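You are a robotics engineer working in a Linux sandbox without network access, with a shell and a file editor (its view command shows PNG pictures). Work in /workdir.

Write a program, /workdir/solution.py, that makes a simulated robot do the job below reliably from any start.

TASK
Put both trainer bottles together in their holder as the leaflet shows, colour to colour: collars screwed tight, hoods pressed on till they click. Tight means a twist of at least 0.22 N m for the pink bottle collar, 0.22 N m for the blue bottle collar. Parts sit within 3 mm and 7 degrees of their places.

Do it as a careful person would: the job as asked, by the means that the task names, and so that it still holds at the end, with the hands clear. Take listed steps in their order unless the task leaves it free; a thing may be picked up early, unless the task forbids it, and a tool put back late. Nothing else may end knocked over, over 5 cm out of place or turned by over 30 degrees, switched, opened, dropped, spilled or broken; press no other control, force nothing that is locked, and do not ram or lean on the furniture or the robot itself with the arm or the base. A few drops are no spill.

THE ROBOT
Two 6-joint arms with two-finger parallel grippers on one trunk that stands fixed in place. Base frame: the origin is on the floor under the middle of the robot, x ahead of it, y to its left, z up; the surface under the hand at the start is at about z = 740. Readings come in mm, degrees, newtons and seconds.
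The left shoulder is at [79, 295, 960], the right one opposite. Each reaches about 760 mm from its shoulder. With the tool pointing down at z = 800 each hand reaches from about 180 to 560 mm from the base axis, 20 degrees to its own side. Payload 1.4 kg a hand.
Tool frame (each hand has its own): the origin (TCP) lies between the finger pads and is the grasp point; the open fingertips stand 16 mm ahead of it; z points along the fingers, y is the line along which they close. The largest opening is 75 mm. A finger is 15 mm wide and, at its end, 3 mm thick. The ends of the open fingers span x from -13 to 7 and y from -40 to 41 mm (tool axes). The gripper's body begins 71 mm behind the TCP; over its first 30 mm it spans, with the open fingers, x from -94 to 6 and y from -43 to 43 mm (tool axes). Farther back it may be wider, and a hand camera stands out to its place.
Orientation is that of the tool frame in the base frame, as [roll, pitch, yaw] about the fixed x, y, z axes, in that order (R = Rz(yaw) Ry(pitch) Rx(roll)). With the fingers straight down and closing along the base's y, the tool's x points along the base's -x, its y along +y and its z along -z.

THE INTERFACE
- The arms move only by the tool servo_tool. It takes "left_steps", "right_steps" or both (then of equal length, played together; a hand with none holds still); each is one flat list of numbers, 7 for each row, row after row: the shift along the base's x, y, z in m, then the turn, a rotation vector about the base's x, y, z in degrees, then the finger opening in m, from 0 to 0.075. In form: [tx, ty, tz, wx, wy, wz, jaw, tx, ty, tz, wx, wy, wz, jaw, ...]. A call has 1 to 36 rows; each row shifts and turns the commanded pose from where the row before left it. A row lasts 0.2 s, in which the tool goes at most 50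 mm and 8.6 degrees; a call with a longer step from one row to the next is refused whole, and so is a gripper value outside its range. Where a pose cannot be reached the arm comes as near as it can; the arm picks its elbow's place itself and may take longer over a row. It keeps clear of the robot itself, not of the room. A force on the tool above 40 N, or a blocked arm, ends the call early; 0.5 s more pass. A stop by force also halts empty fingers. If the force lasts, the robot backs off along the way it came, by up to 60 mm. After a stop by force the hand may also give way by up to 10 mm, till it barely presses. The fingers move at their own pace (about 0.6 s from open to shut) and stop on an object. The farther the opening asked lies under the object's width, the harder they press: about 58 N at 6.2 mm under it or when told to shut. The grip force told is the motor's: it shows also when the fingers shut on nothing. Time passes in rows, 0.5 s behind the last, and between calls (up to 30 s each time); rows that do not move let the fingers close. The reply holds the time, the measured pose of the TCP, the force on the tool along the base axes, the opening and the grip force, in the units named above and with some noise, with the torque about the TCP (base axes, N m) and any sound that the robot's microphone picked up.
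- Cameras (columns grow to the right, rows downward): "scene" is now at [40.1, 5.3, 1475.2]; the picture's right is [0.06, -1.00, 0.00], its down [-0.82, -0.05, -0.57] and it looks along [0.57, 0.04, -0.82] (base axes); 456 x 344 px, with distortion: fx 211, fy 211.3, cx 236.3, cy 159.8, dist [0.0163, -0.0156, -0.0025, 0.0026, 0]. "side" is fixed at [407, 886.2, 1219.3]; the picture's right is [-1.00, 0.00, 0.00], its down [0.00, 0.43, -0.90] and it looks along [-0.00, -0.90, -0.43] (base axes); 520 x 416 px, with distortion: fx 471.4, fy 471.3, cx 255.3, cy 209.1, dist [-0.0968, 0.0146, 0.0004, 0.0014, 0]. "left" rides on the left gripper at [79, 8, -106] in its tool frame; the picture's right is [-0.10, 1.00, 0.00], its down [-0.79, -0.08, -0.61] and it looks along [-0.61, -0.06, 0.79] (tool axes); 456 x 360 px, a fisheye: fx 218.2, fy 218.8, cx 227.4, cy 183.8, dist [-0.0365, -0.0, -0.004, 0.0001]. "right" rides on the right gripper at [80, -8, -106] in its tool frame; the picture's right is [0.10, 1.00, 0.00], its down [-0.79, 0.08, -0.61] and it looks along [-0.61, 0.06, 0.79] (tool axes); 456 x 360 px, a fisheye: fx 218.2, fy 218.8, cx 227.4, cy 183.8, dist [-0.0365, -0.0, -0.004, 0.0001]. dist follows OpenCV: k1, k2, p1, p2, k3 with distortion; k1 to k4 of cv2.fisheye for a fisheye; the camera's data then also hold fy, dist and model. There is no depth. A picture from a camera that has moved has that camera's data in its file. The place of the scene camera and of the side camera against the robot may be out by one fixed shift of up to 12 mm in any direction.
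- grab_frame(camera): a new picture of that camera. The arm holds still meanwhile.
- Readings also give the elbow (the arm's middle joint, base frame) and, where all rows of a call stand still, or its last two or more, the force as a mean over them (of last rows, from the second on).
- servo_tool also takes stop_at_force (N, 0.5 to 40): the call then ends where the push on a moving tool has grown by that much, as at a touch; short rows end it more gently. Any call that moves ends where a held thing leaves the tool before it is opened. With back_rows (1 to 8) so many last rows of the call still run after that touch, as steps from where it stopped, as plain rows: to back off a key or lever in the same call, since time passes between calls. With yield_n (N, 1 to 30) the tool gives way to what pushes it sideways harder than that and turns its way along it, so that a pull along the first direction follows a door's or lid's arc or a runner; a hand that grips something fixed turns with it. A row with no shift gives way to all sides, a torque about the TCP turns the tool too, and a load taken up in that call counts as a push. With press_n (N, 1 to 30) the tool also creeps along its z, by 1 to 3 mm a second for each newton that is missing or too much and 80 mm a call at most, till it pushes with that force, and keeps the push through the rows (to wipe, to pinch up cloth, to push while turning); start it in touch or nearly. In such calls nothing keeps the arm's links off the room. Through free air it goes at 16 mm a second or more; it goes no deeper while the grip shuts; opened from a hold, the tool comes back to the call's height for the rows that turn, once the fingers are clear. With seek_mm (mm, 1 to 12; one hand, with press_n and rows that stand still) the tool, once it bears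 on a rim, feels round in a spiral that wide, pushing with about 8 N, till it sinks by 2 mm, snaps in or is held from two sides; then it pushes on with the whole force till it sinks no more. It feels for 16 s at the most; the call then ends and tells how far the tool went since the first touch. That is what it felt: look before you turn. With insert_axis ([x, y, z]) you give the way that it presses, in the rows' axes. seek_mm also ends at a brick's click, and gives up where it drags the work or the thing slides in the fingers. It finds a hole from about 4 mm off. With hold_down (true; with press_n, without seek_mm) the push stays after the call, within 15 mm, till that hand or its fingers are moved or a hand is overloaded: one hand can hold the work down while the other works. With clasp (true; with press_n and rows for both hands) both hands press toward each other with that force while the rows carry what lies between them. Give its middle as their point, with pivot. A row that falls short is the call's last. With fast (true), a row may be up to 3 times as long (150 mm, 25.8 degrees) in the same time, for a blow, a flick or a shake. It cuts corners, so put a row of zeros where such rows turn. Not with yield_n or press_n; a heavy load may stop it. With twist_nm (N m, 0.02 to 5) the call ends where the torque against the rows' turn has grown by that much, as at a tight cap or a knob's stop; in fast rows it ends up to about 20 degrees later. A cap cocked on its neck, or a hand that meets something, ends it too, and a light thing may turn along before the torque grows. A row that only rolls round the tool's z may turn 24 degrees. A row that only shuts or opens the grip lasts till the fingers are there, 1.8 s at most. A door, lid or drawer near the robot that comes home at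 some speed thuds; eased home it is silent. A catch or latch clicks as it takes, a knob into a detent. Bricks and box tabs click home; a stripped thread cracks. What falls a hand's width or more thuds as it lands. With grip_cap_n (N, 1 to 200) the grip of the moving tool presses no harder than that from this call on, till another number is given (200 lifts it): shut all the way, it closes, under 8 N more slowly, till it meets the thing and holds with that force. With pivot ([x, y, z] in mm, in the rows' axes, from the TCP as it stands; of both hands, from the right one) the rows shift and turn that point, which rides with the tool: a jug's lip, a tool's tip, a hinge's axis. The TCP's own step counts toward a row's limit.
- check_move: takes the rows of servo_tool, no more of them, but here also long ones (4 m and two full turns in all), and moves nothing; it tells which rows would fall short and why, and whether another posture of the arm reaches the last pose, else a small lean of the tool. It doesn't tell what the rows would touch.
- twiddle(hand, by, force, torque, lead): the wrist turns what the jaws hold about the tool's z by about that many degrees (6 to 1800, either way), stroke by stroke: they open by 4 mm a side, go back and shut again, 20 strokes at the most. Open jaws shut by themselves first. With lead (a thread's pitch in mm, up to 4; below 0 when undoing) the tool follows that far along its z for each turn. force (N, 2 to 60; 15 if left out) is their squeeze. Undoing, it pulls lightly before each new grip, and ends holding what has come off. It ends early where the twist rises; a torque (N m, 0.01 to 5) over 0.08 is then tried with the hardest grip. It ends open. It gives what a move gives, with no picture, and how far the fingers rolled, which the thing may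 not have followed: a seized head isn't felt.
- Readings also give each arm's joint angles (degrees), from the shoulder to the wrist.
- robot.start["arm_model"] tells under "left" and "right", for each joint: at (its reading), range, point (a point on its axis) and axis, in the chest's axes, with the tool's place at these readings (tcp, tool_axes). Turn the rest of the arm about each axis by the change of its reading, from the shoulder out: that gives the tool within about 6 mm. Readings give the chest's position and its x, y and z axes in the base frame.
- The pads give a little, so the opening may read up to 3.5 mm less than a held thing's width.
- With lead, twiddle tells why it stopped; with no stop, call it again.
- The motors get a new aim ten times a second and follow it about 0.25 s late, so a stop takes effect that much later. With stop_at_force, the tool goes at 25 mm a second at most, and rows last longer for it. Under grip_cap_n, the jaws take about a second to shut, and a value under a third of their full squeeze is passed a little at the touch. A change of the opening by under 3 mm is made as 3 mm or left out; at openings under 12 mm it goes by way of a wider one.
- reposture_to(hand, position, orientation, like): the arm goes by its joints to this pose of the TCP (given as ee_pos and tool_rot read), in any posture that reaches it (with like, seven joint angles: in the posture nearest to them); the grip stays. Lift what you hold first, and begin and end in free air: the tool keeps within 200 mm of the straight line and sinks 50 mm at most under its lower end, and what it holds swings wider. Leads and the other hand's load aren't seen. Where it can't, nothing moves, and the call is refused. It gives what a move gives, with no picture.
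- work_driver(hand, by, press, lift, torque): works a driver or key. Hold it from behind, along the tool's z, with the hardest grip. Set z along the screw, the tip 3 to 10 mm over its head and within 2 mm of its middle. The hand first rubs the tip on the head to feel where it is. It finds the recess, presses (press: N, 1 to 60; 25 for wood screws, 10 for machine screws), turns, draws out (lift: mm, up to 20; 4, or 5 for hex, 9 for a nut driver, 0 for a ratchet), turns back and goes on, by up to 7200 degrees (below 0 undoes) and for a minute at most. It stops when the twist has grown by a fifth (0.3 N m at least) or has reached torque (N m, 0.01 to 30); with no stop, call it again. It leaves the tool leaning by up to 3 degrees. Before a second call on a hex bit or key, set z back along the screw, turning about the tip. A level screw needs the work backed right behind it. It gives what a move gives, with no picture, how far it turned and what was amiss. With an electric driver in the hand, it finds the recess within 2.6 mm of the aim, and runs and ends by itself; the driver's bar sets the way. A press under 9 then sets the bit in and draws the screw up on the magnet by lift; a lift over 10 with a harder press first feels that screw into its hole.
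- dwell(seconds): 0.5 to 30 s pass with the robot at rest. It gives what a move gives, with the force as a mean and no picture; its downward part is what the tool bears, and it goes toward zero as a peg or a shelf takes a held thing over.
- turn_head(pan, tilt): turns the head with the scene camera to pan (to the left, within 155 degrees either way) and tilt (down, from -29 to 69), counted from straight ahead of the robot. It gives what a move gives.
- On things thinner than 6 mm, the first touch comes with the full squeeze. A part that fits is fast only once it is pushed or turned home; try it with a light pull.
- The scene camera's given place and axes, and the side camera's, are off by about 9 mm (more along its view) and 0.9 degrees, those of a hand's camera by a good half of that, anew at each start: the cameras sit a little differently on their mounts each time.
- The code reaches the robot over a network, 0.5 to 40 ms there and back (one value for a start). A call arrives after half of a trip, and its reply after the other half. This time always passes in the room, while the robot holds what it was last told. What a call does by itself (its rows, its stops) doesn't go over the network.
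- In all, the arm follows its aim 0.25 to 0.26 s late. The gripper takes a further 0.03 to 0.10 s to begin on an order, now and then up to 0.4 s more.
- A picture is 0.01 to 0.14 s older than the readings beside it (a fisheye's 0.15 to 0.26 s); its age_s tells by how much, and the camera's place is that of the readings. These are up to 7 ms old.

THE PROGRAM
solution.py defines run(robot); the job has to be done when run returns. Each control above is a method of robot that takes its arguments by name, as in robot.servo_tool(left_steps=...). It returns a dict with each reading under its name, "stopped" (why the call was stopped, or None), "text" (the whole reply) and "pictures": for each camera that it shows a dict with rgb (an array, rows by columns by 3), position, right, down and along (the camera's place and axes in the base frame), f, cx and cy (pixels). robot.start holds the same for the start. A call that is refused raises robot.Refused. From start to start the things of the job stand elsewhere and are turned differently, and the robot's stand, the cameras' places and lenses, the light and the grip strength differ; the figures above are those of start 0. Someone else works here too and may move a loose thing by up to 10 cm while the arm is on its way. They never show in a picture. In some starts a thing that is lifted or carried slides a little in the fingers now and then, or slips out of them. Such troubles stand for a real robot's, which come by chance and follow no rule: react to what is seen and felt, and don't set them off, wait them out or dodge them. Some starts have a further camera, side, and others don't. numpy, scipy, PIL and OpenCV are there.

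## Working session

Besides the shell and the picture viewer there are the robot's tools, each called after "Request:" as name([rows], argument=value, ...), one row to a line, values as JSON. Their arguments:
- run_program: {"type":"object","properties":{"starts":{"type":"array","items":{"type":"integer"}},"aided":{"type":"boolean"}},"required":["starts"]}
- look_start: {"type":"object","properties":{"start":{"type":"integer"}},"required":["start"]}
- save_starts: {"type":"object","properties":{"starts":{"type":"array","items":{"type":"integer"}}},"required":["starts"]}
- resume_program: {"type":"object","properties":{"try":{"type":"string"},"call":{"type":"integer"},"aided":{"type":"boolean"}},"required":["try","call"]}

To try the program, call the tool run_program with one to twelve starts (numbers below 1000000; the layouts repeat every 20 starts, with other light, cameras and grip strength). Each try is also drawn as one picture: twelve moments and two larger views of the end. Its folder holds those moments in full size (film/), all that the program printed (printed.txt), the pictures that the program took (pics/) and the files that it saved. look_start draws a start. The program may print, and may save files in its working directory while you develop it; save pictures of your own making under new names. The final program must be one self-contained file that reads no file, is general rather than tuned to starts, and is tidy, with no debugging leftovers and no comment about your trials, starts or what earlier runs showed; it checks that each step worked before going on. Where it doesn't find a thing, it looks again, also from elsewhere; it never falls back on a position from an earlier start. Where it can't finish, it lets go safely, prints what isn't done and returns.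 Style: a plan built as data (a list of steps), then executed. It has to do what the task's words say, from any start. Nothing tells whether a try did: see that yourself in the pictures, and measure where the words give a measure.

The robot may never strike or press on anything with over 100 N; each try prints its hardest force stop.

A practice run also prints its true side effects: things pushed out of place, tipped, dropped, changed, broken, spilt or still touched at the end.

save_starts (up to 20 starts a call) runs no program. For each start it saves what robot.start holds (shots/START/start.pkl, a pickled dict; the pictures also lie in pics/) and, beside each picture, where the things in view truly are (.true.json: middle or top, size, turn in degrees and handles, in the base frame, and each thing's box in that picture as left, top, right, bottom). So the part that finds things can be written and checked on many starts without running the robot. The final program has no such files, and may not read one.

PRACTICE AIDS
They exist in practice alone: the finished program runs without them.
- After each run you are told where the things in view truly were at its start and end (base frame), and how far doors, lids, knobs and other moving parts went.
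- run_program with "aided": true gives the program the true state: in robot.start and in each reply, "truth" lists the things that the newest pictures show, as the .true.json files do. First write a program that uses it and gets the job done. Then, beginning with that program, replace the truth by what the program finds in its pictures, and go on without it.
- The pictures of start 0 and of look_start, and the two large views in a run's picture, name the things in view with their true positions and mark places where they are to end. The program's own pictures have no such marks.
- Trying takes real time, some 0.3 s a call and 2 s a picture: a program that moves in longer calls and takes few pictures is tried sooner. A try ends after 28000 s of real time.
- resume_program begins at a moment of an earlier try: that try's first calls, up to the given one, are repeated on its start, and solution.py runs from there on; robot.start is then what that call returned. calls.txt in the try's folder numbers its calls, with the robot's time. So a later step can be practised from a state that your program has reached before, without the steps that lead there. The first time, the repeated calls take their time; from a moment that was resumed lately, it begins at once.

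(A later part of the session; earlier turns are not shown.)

View /workdir/v/s0_scene.png

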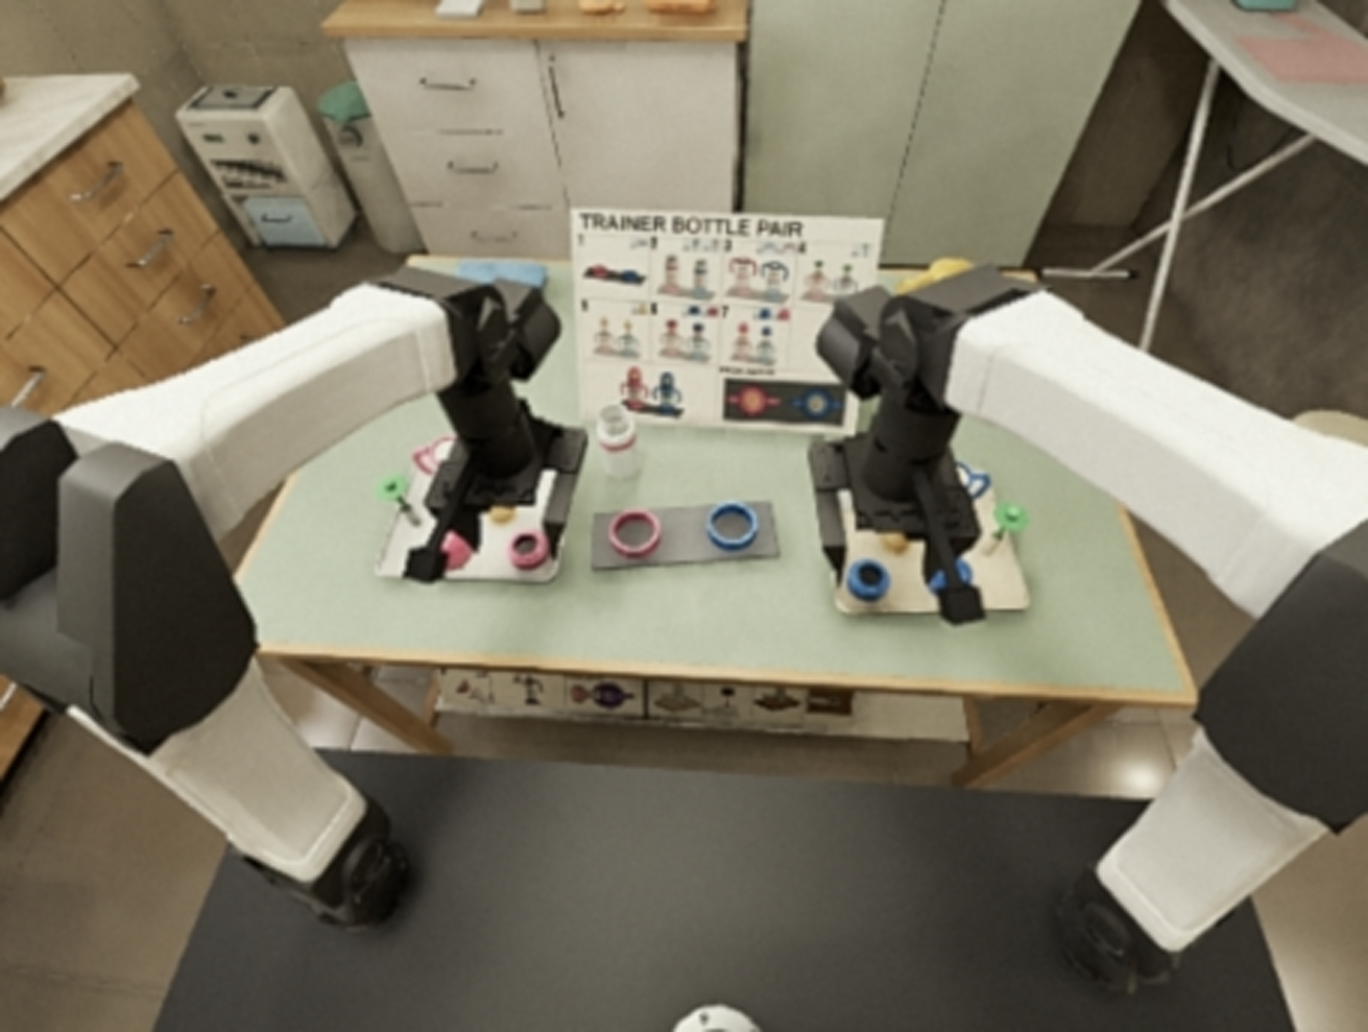

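View /workdir/v/s0_side.png

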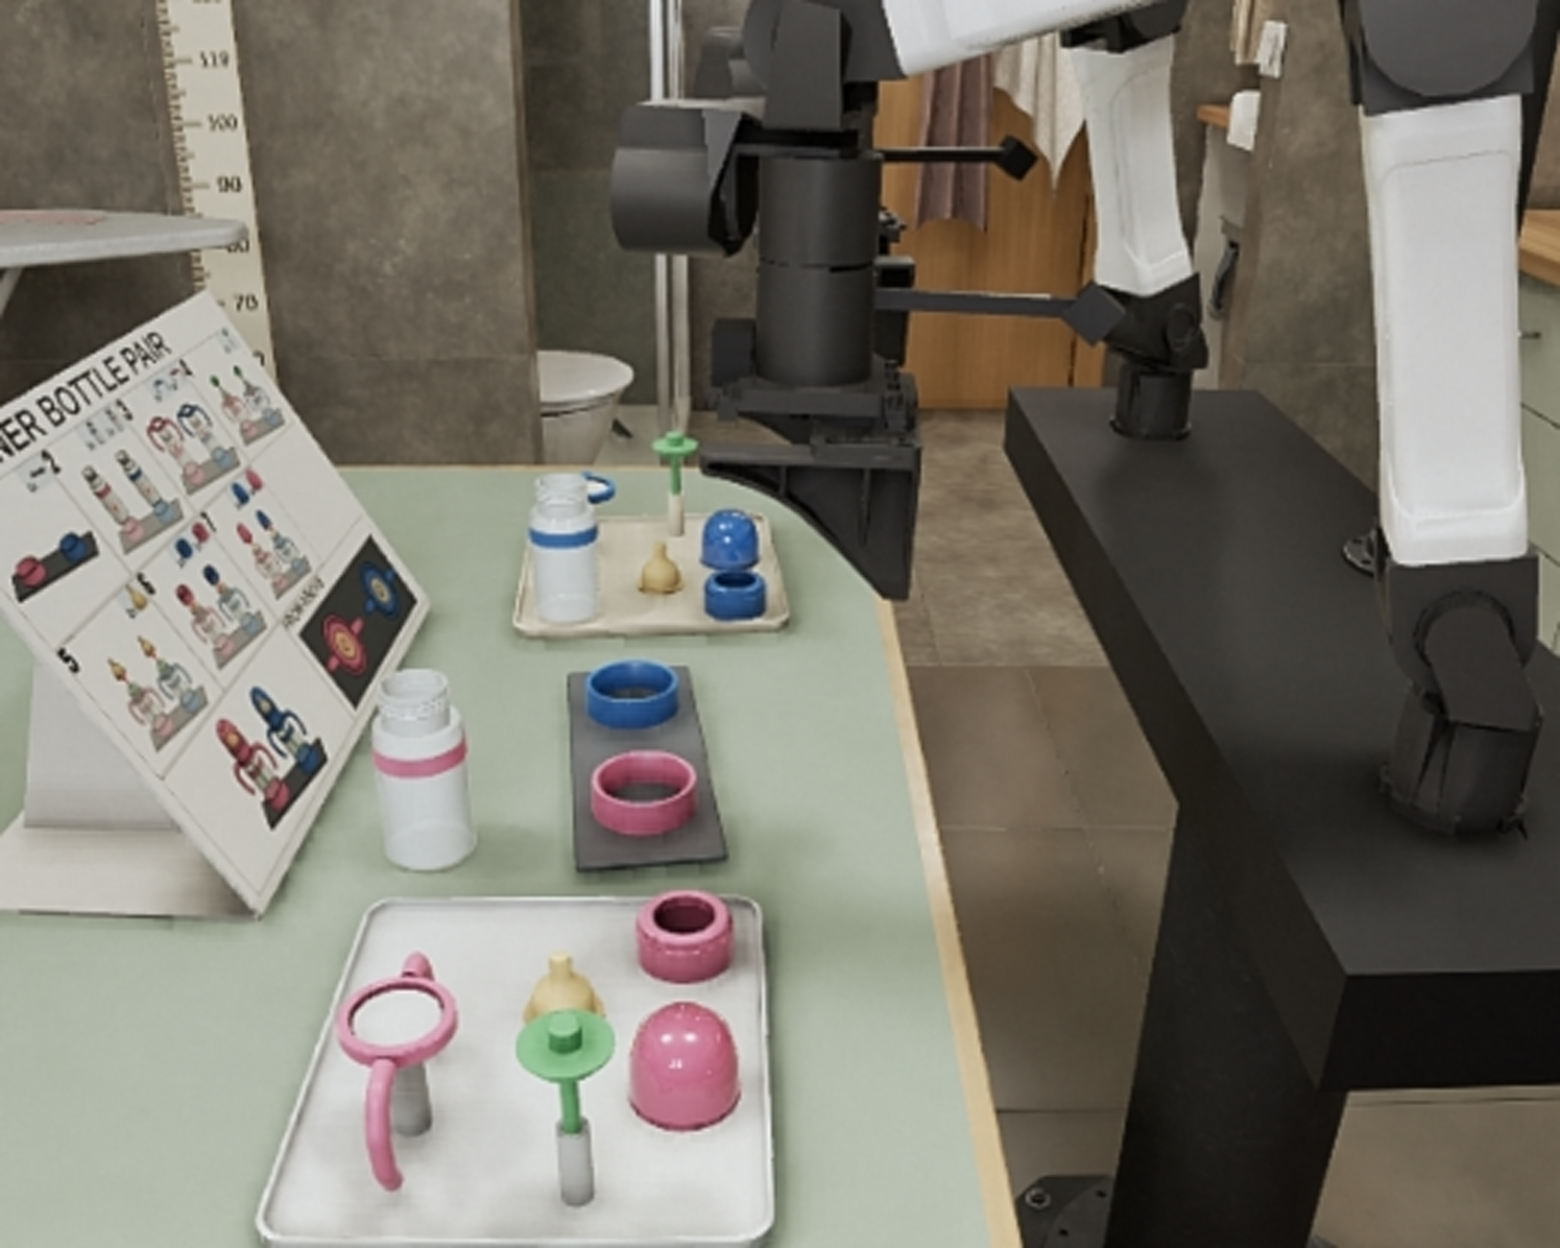

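View /workdir/v/s0_right.png

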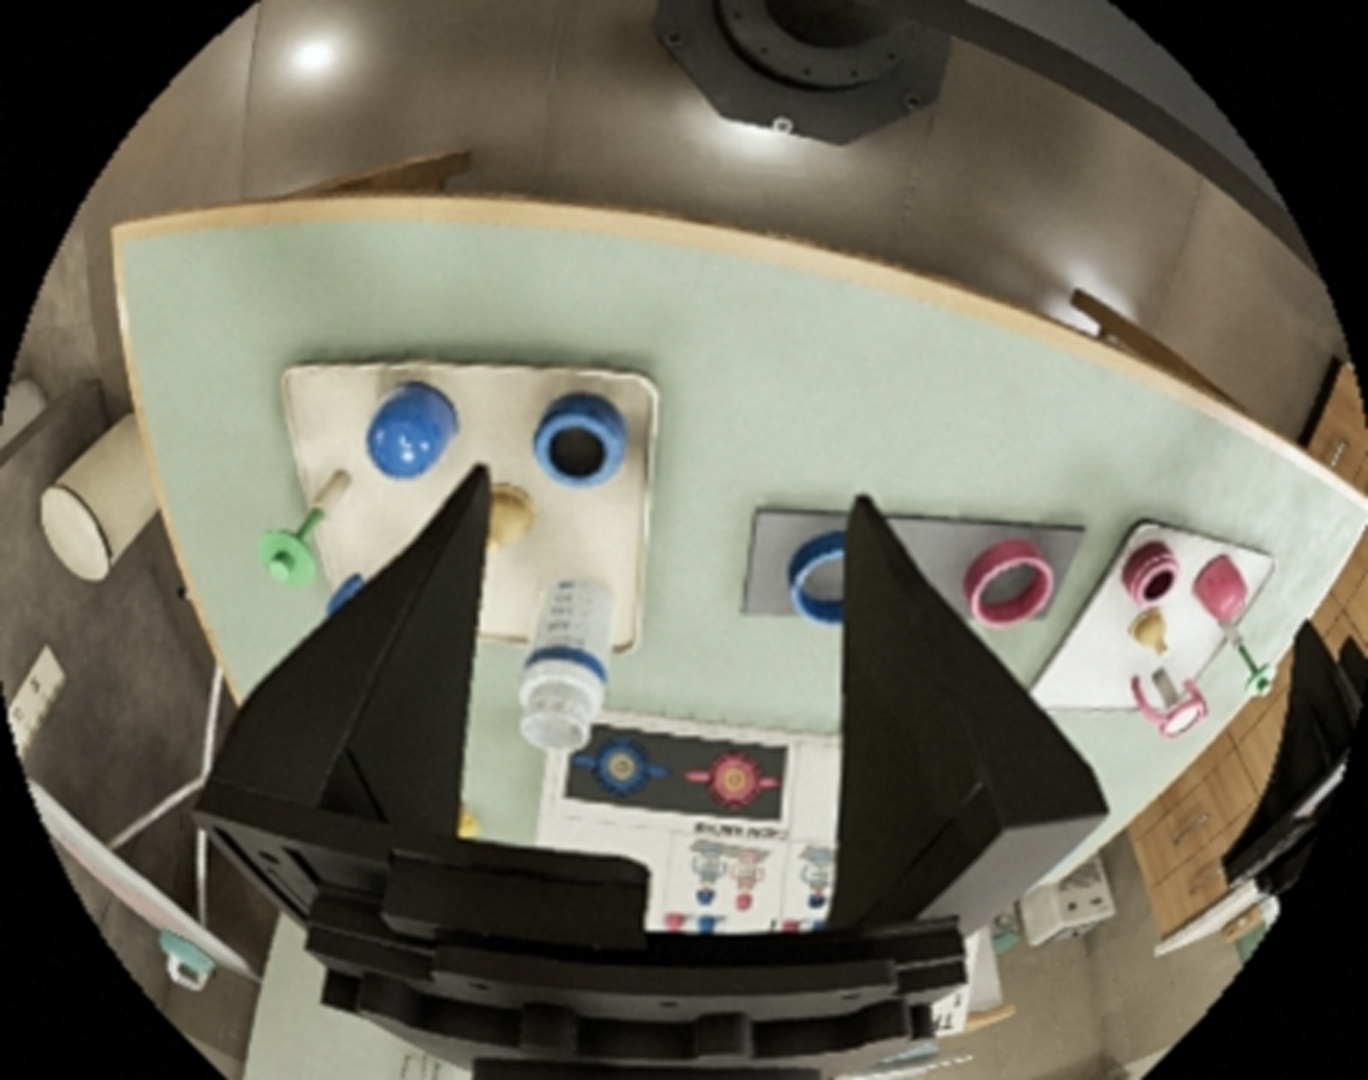

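View /workdir/v/s0_left.png

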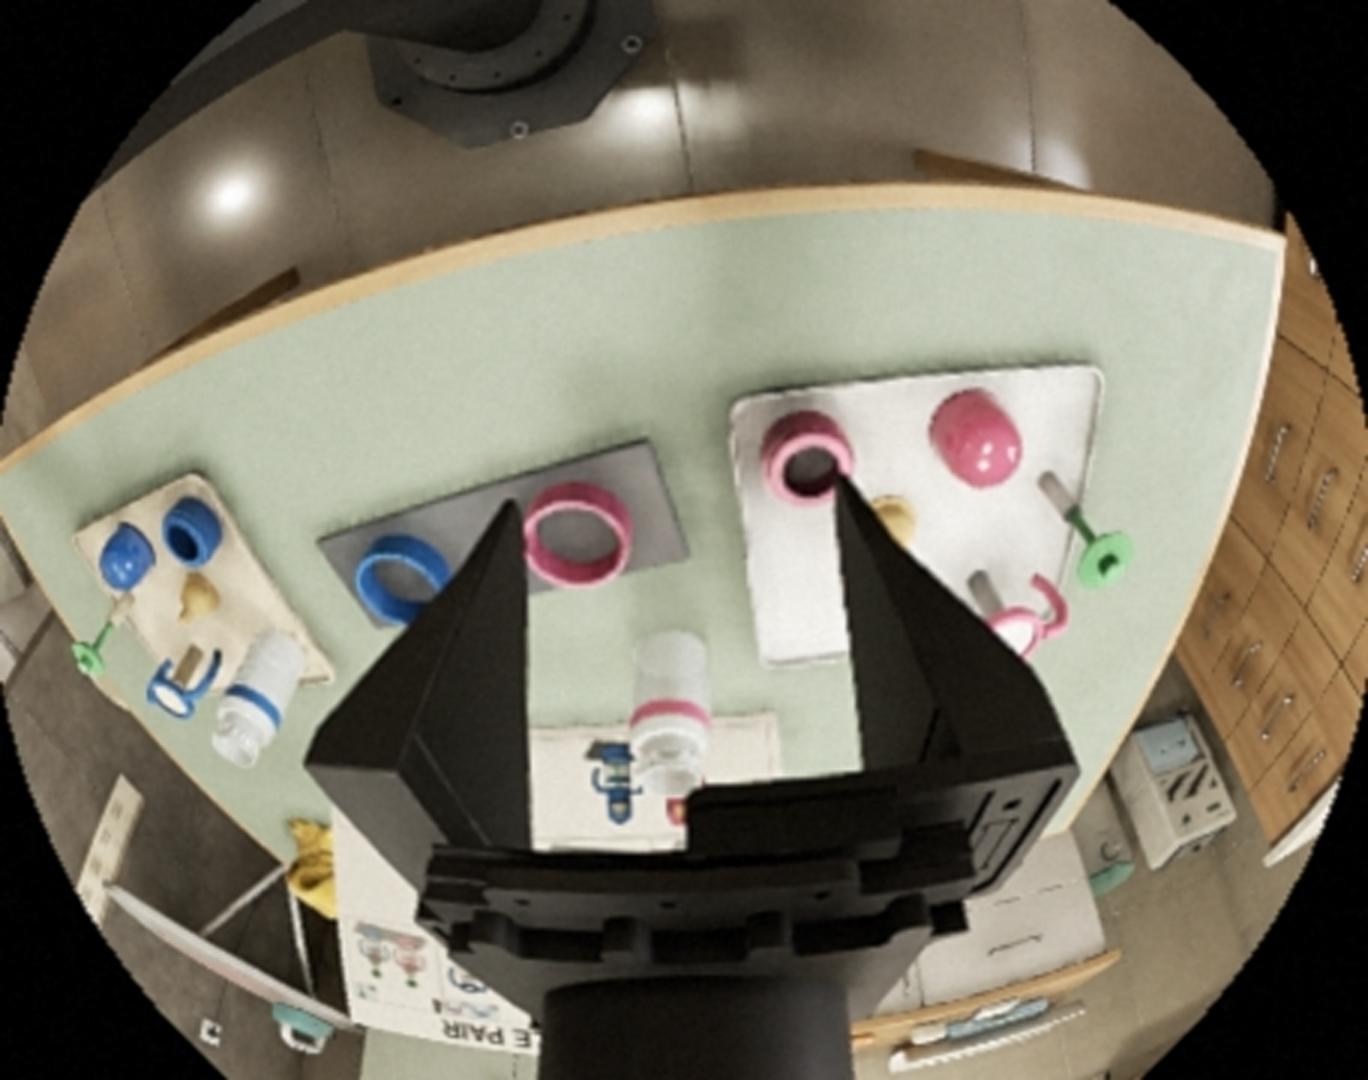

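```bash
cd /workdir; cat > tl.py <<'E'
import json,glob,pickle,numpy as np
def truth(s):
    out={}
    for f in glob.glob(f'shots/{s}/pics/*.true.json'):
        for t in json.load(open(f))['things']:
            k=(t['name'],tuple(t['centre']))
            out[k]=t
    return list(out.values())
if __name__=='__main__':
  for s in range(20):
    d=pickle.load(open(f'shots/{s}/start.pkl','rb'))
    print('==',s,list(d['pictures']),d['left_ee_pos'],d['right_ee_pos'],d['head pan, tilt'],d['chest position'])
    T=sorted(truth(s),key=lambda t:t['name'])
    print('; '.join(f"{t['name'].replace('bottle ','').replace('trainer ','')} {[int(x) for x in t['centre']]} {int(t['yaw'])}" for t in T))
E
python3 tl.py; python3 -c "
from tl import *
S=set()
for s in range(20):
    for t in truth(s): S.add((t['name'],tuple(t['size']),tuple(t['foot_top_z']),t['tilt'],tuple(k for k in t if k not in ('name','centre','size','yaw','tilt','foot_top_z','box'))))
for x in sorted(S): print(x)
"
```

```text
== 0 ['scene', 'right', 'left', 'side'] [333.9, 214.2, 958.5] [309.5, -128.8, 983.3] [3.5, 55.1] [0.1, -0.1, 960.0]
blue collar [421, -170, 756] -85; blue handle ring [553, -283, 777] -85; blue teat hood [427, -273, 766] -85; blue bottle [556, -162, 800] -85; cream tray [495, -242, 773] -85; pink collar [441, 274, 756] -89; pink handle ring [561, 400, 777] -89; pink teat hood [437, 377, 766] -89; pink bottle [599, 171, 796] 59; twin holder [481, 70, 754] -82; vent straw [480, 441, 793] -89; vent straw [477, -332, 793] -85; white tray [507, 354, 773] -89; wide teat [500, 325, 764] -89; wide teat [485, -215, 764] -85
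== 1 ['scene', 'right', 'left', 'side'] [324.5, 225.7, 959.4] [318.4, -104.1, 959.6] [6.9, 60.0] [-0.1, 0.0, 960.1]
blue collar [374, -139, 756] -94; blue handle ring [488, -270, 777] -94; blue teat hood [365, -242, 766] -94; blue bottle [511, -137, 800] 65; cream tray [437, -222, 773] -94; pink collar [365, 274, 756] -92; pink handle ring [492, 394, 777] -92; pink teat hood [366, 377, 766] -92; pink bottle [501, 273, 800] -92; leaflet [724, 23, 873] -89; twin holder [436, 78, 754] -42; vent straw [413, 439, 793] -92; vent straw [406, -308, 793] -94; white tray [436, 350, 773] -92; wide teat [427, 322, 764] -92; wide teat [431, -193, 764] -94
== 2 ['scene', 'right', 'left', 'side'] [297.5, 151.1, 1024.1] [258.3, -461.5, 958.6] [1.5, 55.5] [-0.0, 0.1, 960.0]
blue collar [431, -192, 756] -93; blue handle ring [547, -321, 777] -93; blue teat hood [423, -294, 766] -93; blue bottle [566, -202, 800] -93; cream tray [494, -273, 773] -93; pink collar [422, 212, 756] -90; pink handle ring [545, 335, 777] -90; pink teat hood [420, 315, 766] -90; pink bottle [644, 238, 796] -167; twin holder [534, 7, 754] 102; vent straw [465, 378, 793] -90; vent straw [465, -360, 793] -93; white tray [490, 290, 773] -90; wide teat [482, 262, 764] -90; wide teat [488, -245, 764] -93
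== 3 ['scene', 'right', 'left', 'side'] [312.9, 117.2, 959.8] [306.0, -133.6, 959.4] [4.3, 59.7] [-0.1, 0.0, 960.1]
blue collar [398, -203, 756] -91; blue handle ring [520, -327, 777] -91; blue teat hood [395, -306, 766] -91; blue bottle [575, -100, 796] 50; cream tray [466, -282, 773] -91; pink collar [373, 228, 756] -88; pink handle ring [491, 356, 777] -88; pink teat hood [367, 331, 766] -88; pink bottle [509, 237, 800] -88; leaflet [727, -2, 873] -90; twin holder [414, 59, 754] -30; vent straw [409, 396, 793] -88; vent straw [439, -369, 793] -91; white tray [438, 309, 773] -88; wide teat [431, 281, 764] -88; wide teat [458, -253, 764] -91
== 4 ['scene', 'right', 'left', 'side'] [300.0, 149.8, 985.9] [268.0, -57.3, 1002.8] [9.3, 65.7] [-0.1, 0.1, 960.0]
blue collar [282, -166, 756] -89; blue handle ring [407, -287, 777] -89; blue teat hood [282, -269, 766] -89; blue bottle [418, -166, 800] -89; cream tray [351, -243, 773] -89; pink collar [280, 282, 756] -83; pink handle ring [387, 419, 777] -83; pink teat hood [265, 384, 766] -83; pink bottle [414, 301, 800] -83; leaflet [611, 56, 873] -84; twin holder [300, 43, 754] 2; vent straw [303, 452, 793] -83; vent straw [328, -331, 793] -89; white tray [338, 368, 773] -83; wide teat [333, 339, 764] -83; wide teat [343, -215, 764] -89
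== 5 ['scene', 'right', 'left', 'side'] [292.3, 416.9, 958.0] [314.6, -239.1, 1007.0] [-9.6, 58.7] [-0.2, 0.1, 960.2]
blue collar [422, -292, 756] -90; blue handle ring [545, -415, 777] -90; blue teat hood [420, -395, 766] -90; blue bottle [558, -295, 800] -90; cream tray [490, -370, 773] -90; pink collar [421, 105, 756] -91; pink handle ring [547, 225, 777] -91; pink teat hood [422, 208, 766] -91; pink bottle [557, 105, 800] -91; twin holder [485, -96, 754] -64; vent straw [468, 270, 793] -91; vent straw [465, -458, 793] -90; white tray [491, 182, 773] -91; wide teat [482, 154, 764] -91; wide teat [482, -342, 764] -90
== 6 ['scene', 'right', 'left', 'side'] [246.1, 478.2, 996.3] [312.8, -116.9, 983.3] [7.9, 59.3] [-0.0, -0.0, 960.0]
blue collar [374, -169, 756] -83; blue handle ring [511, -276, 777] -83; blue teat hood [385, -271, 766] -83; blue bottle [570, -49, 796] 9; cream tray [451, -238, 773] -83; pink collar [373, 250, 756] -96; pink handle ring [507, 360, 777] -96; pink teat hood [381, 352, 766] -96; pink bottle [502, 166, 796] -120; twin holder [431, 52, 754] -174; vent straw [432, 411, 793] -96; vent straw [437, -328, 793] -83; white tray [448, 321, 773] -96; wide teat [437, 294, 764] -96; wide teat [440, -211, 764] -83
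== 7 ['scene', 'right', 'left', 'side'] [327.4, 222.1, 959.2] [252.0, -102.9, 1019.1] [7.7, 62.2] [-0.0, -0.0, 960.0]
blue collar [269, -171, 756] -84; blue handle ring [403, -281, 777] -84; blue teat hood [277, -274, 766] -84; blue bottle [418, -175, 800] -176; cream tray [344, -242, 773] -84; pink collar [272, 262, 756] -90; pink handle ring [395, 385, 777] -90; pink teat hood [270, 365, 766] -90; pink bottle [513, 332, 796] 28; leaflet [611, 38, 873] -98; twin holder [320, 26, 754] 151; vent straw [315, 428, 793] -90; vent straw [328, -332, 793] -84; white tray [340, 340, 773] -90; wide teat [332, 312, 764] -90; wide teat [333, -215, 764] -84
== 8 ['scene', 'right', 'left', 'side'] [263.3, 74.5, 986.7] [370.7, -223.2, 959.7] [0.0, 60.1] [-0.1, 0.0, 960.1]
blue collar [380, -224, 756] -91; blue handle ring [501, -348, 777] -91; blue teat hood [377, -327, 766] -91; blue bottle [516, -228, 800] -91; cream tray [447, -303, 773] -91; pink collar [366, 203, 756] -103; pink handle ring [512, 297, 777] -103; pink teat hood [386, 304, 766] -103; pink bottle [499, 177, 800] -103; leaflet [720, -19, 873] -85; twin holder [449, -36, 754] 158; vent straw [444, 356, 793] -103; vent straw [421, -391, 793] -91; white tray [449, 265, 773] -103; wide teat [435, 239, 764] -103; wide teat [439, -275, 764] -91
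== 9 ['scene', 'right', 'left', 'side'] [225.5, 503.9, 959.5] [289.1, -418.3, 999.3] [18.2, 62.0] [0.1, 0.0, 960.1]
blue collar [421, -119, 756] -90; blue handle ring [545, -241, 777] -90; blue teat hood [420, -222, 766] -90; blue bottle [557, -121, 800] -90; cream tray [490, -196, 773] -90; pink collar [432, 314, 756] -88; pink handle ring [550, 443, 777] -88; pink teat hood [426, 417, 766] -88; pink bottle [568, 323, 800] -88; twin holder [488, 125, 754] 38; vent straw [468, 482, 793] -88; vent straw [465, -284, 793] -90; white tray [497, 395, 773] -88; wide teat [490, 367, 764] -88; wide teat [481, -168, 764] -90
== 10 ['scene', 'right', 'left', 'side'] [349.7, 183.0, 958.5] [315.7, -107.9, 958.7] [5.0, 60.9] [-0.0, 0.0, 960.0]
blue collar [325, -150, 756] -91; blue handle ring [446, -275, 777] -91; blue teat hood [321, -253, 766] -91; blue bottle [504, -40, 796] 10; cream tray [392, -229, 773] -91; pink collar [317, 277, 756] -97; pink handle ring [453, 386, 777] -97; pink teat hood [327, 380, 766] -97; pink bottle [452, 265, 800] -97; leaflet [678, 25, 873] -85; twin holder [394, 49, 754] -94; vent straw [379, 437, 793] -97; vent straw [365, -316, 793] -91; white tray [394, 347, 773] -97; wide teat [382, 320, 764] -97; wide teat [384, -201, 764] -91
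== 11 ['scene', 'right', 'left', 'side'] [269.4, 50.8, 959.4] [369.5, -233.3, 959.9] [-1.8, 60.7] [0.1, 0.0, 960.0]
blue collar [322, -242, 756] -90; blue handle ring [445, -365, 777] -90; blue teat hood [320, -345, 766] -90; blue bottle [529, -233, 796] 167; cream tray [390, -320, 773] -90; pink collar [334, 179, 756] -89; pink handle ring [454, 305, 777] -89; pink teat hood [330, 282, 766] -89; pink bottle [517, 113, 796] 165; leaflet [681, -28, 873] -89; twin holder [387, -67, 754] 42; vent straw [373, 346, 793] -89; vent straw [365, -408, 793] -90; white tray [400, 259, 773] -89; wide teat [393, 231, 764] -89; wide teat [382, -292, 764] -90
== 12 ['scene', 'right', 'left', 'side'] [324.9, 225.9, 959.4] [279.1, -435.5, 957.6] [10.9, 63.4] [0.2, -0.2, 960.0]
blue collar [394, -156, 756] -99; blue handle ring [496, -297, 777] -99; blue teat hood [375, -257, 766] -99; blue bottle [510, -65, 796] -137; cream tray [449, -244, 773] -99; pink collar [388, 289, 756] -96; pink handle ring [523, 398, 777] -96; pink teat hood [397, 392, 766] -96; pink bottle [523, 277, 800] -96; leaflet [725, 59, 873] -88; twin holder [451, 78, 754] 160; vent straw [448, 450, 793] -96; vent straw [410, -327, 793] -99; white tray [464, 359, 773] -96; wide teat [453, 332, 764] -96; wide teat [445, -215, 764] -99
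== 13 ['scene', 'right', 'left', 'side'] [354.2, 334.6, 959.8] [273.4, -1.6, 960.2] [16.5, 64.8] [0.1, -0.0, 960.0]
blue collar [270, -91, 756] -91; blue handle ring [391, -216, 777] -91; blue teat hood [267, -194, 766] -91; blue bottle [481, -3, 796] 179; cream tray [337, -170, 773] -91; pink collar [298, 334, 756] -84; pink handle ring [406, 470, 777] -84; pink teat hood [284, 436, 766] -84; pink bottle [427, 229, 796] 8; leaflet [626, 110, 873] -91; twin holder [350, 109, 754] 169; vent straw [321, 504, 793] -84; vent straw [311, -258, 793] -91; white tray [356, 419, 773] -84; wide teat [351, 390, 764] -84; wide teat [329, -142, 764] -91
== 14 ['scene', 'right', 'left', 'side'] [318.4, 101.2, 959.6] [348.9, -184.1, 959.6] [-3.4, 62.4] [-0.0, 0.0, 960.2]
blue collar [281, -226, 756] -88; blue handle ring [408, -344, 777] -88; blue teat hood [282, -329, 766] -88; blue bottle [417, -224, 800] -88; cream tray [351, -301, 773] -88; pink collar [272, 162, 756] -90; pink handle ring [395, 285, 777] -90; pink teat hood [270, 265, 766] -90; pink bottle [506, 191, 796] -143; leaflet [627, -79, 873] -89; twin holder [368, 11, 754] 17; vent straw [315, 328, 793] -90; vent straw [329, -390, 793] -88; white tray [340, 240, 773] -90; wide teat [332, 212, 764] -90; wide teat [342, -274, 764] -88
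== 15 ['scene', 'right', 'left', 'side'] [312.6, 121.9, 986.0] [362.7, -208.8, 959.6] [-4.6, 59.6] [-0.0, -0.2, 960.0]
blue collar [321, -217, 756] -83; blue handle ring [458, -324, 777] -83; blue teat hood [332, -320, 766] -83; blue bottle [456, -204, 800] -83; cream tray [398, -286, 773] -83; pink collar [337, 205, 756] -89; pink handle ring [457, 331, 777] -89; pink teat hood [332, 308, 766] -89; pink bottle [473, 211, 800] -89; leaflet [669, 0, 873] -93; twin holder [403, 0, 754] -176; vent straw [376, 372, 793] -89; vent straw [384, -377, 793] -83; white tray [403, 284, 773] -89; wide teat [396, 256, 764] -89; wide teat [386, -260, 764] -83
== 16 ['scene', 'right', 'left', 'side'] [301.9, 142.6, 997.4] [276.1, -439.4, 958.9] [3.0, 52.2] [-0.0, -0.1, 960.2]
blue collar [422, -142, 756] -90; blue handle ring [545, -265, 777] -90; blue teat hood [420, -245, 766] -90; blue bottle [558, -145, 800] -90; cream tray [490, -220, 773] -90; pink collar [422, 262, 756] -90; pink handle ring [545, 385, 777] -90; pink teat hood [420, 365, 766] -90; pink bottle [583, 177, 796] 29; twin holder [484, 64, 754] 3; vent straw [465, 428, 793] -90; vent straw [465, -308, 793] -90; white tray [490, 340, 773] -90; wide teat [482, 312, 764] -90; wide teat [482, -192, 764] -90
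== 17 ['scene', 'right', 'left', 'side'] [260.0, 89.0, 995.7] [303.6, -139.1, 1014.7] [-1.0, 65.4] [-0.1, 0.1, 959.9]
blue collar [285, -211, 756] -90; blue handle ring [408, -333, 777] -90; blue teat hood [283, -314, 766] -90; blue bottle [421, -213, 800] -90; cream tray [353, -288, 773] -90; pink collar [285, 205, 756] -86; pink handle ring [398, 337, 777] -86; pink teat hood [275, 307, 766] -86; pink bottle [420, 218, 800] -86; leaflet [629, -10, 873] -79; twin holder [327, -21, 754] -41; vent straw [315, 374, 793] -86; vent straw [329, -377, 793] -90; white tray [346, 288, 773] -86; wide teat [341, 259, 764] -86; wide teat [345, -260, 764] -90
== 18 ['scene', 'right', 'left', 'side'] [277.8, 433.8, 1002.0] [240.6, -490.0, 959.4] [-1.3, 49.6] [0.1, -0.1, 959.9]
blue collar [438, -258, 756] -88; blue handle ring [566, -376, 777] -88; blue teat hood [440, -361, 766] -88; blue bottle [608, -152, 796] -59; cream tray [509, -333, 773] -88; pink collar [416, 172, 756] -94; pink handle ring [547, 286, 777] -94; pink teat hood [421, 275, 766] -94; pink bottle [552, 166, 800] -94; twin holder [479, -63, 754] 97; vent straw [470, 334, 793] -94; vent straw [488, -422, 793] -88; white tray [489, 245, 773] -94; wide teat [479, 218, 764] -94; wide teat [500, -306, 764] -88
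== 19 ['scene', 'right', 'left', 'side'] [310.0, 247.9, 990.6] [270.8, -44.0, 959.6] [13.7, 63.4] [-0.0, -0.1, 959.8]
blue collar [281, -141, 756] -87; blue handle ring [411, -256, 777] -87; blue teat hood [285, -243, 766] -87; blue bottle [417, -136, 800] -87; cream tray [353, -215, 773] -87; pink collar [275, 286, 756] -85; pink handle ring [388, 418, 777] -85; pink teat hood [265, 388, 766] -85; pink bottle [410, 300, 800] -85; leaflet [616, 33, 873] -98; twin holder [313, 71, 754] -55; vent straw [304, 455, 793] -85; vent straw [333, -304, 793] -87; white tray [337, 369, 773] -85; wide teat [331, 340, 764] -85; wide teat [344, -187, 764] -87
('blue bottle collar', (52.0, 51.0, 25.0), (744.0, 769.0), 0, ())
('blue handle ring', (117.0, 51.0, 63.0), (746.0, 809.0), 0, ())
('blue teat hood', (54.0, 52.0, 44.0), (744.0, 788.0), 0, ())
('blue trainer bottle', (54.0, 54.0, 112.0), (740.0, 852.0), 0, ())
('blue trainer bottle', (54.0, 54.0, 112.0), (744.0, 856.0), 0, ())
('cream bottle tray', (240.0, 220.0, 66.0), (740.0, 806.0), 0, ())
('pink bottle collar', (52.0, 51.0, 25.0), (744.0, 769.0), 0, ())
('pink handle ring', (117.0, 51.0, 63.0), (746.0, 809.0), 0, ())
('pink teat hood', (54.0, 52.0, 44.0), (744.0, 788.0), 0, ())
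('pink trainer bottle', (54.0, 54.0, 112.0), (740.0, 852.0), 0, ())
('pink trainer bottle', (54.0, 54.0, 112.0), (744.0, 856.0), 0, ())
('trainer bottle leaflet', (420.0, 193.0, 265.0), (740.0, 1005.0), 0, ())
('twin bottle holder', (250.0, 90.0, 28.0), (740.0, 768.0), 0, ())
('vent straw', (41.0, 41.0, 98.0), (744.0, 841.0), 0, ())
('vent straw', (41.0, 41.0, 98.0), (744.0, 842.0), 0, ())
('white bottle tray', (240.0, 220.0, 66.0), (740.0, 806.0), 0, ())
('wide teat', (39.0, 39.0, 40.0), (744.0, 784.0), 0, ())
```

```bash
cd /workdir; python3 -c "
import pickle,cv2,numpy as np
ims=[]
for s in range(20):
    d=pickle.load(open(f'shots/{s}/start.pkl','rb'))
    im=d['pictures']['scene']['rgb'][:,:,::-1]
    im=im[30:260,60:400].copy()
    cv2.putText(im,str(s),(5,20),0,0.7,(0,255,255),2)
    ims.append(im)
cv2.imwrite('v/all.png',np.vstack([np.hstack(ims[i*4:i*4+4]) for i in range(5)]))
"
```

```text
(no output)
```

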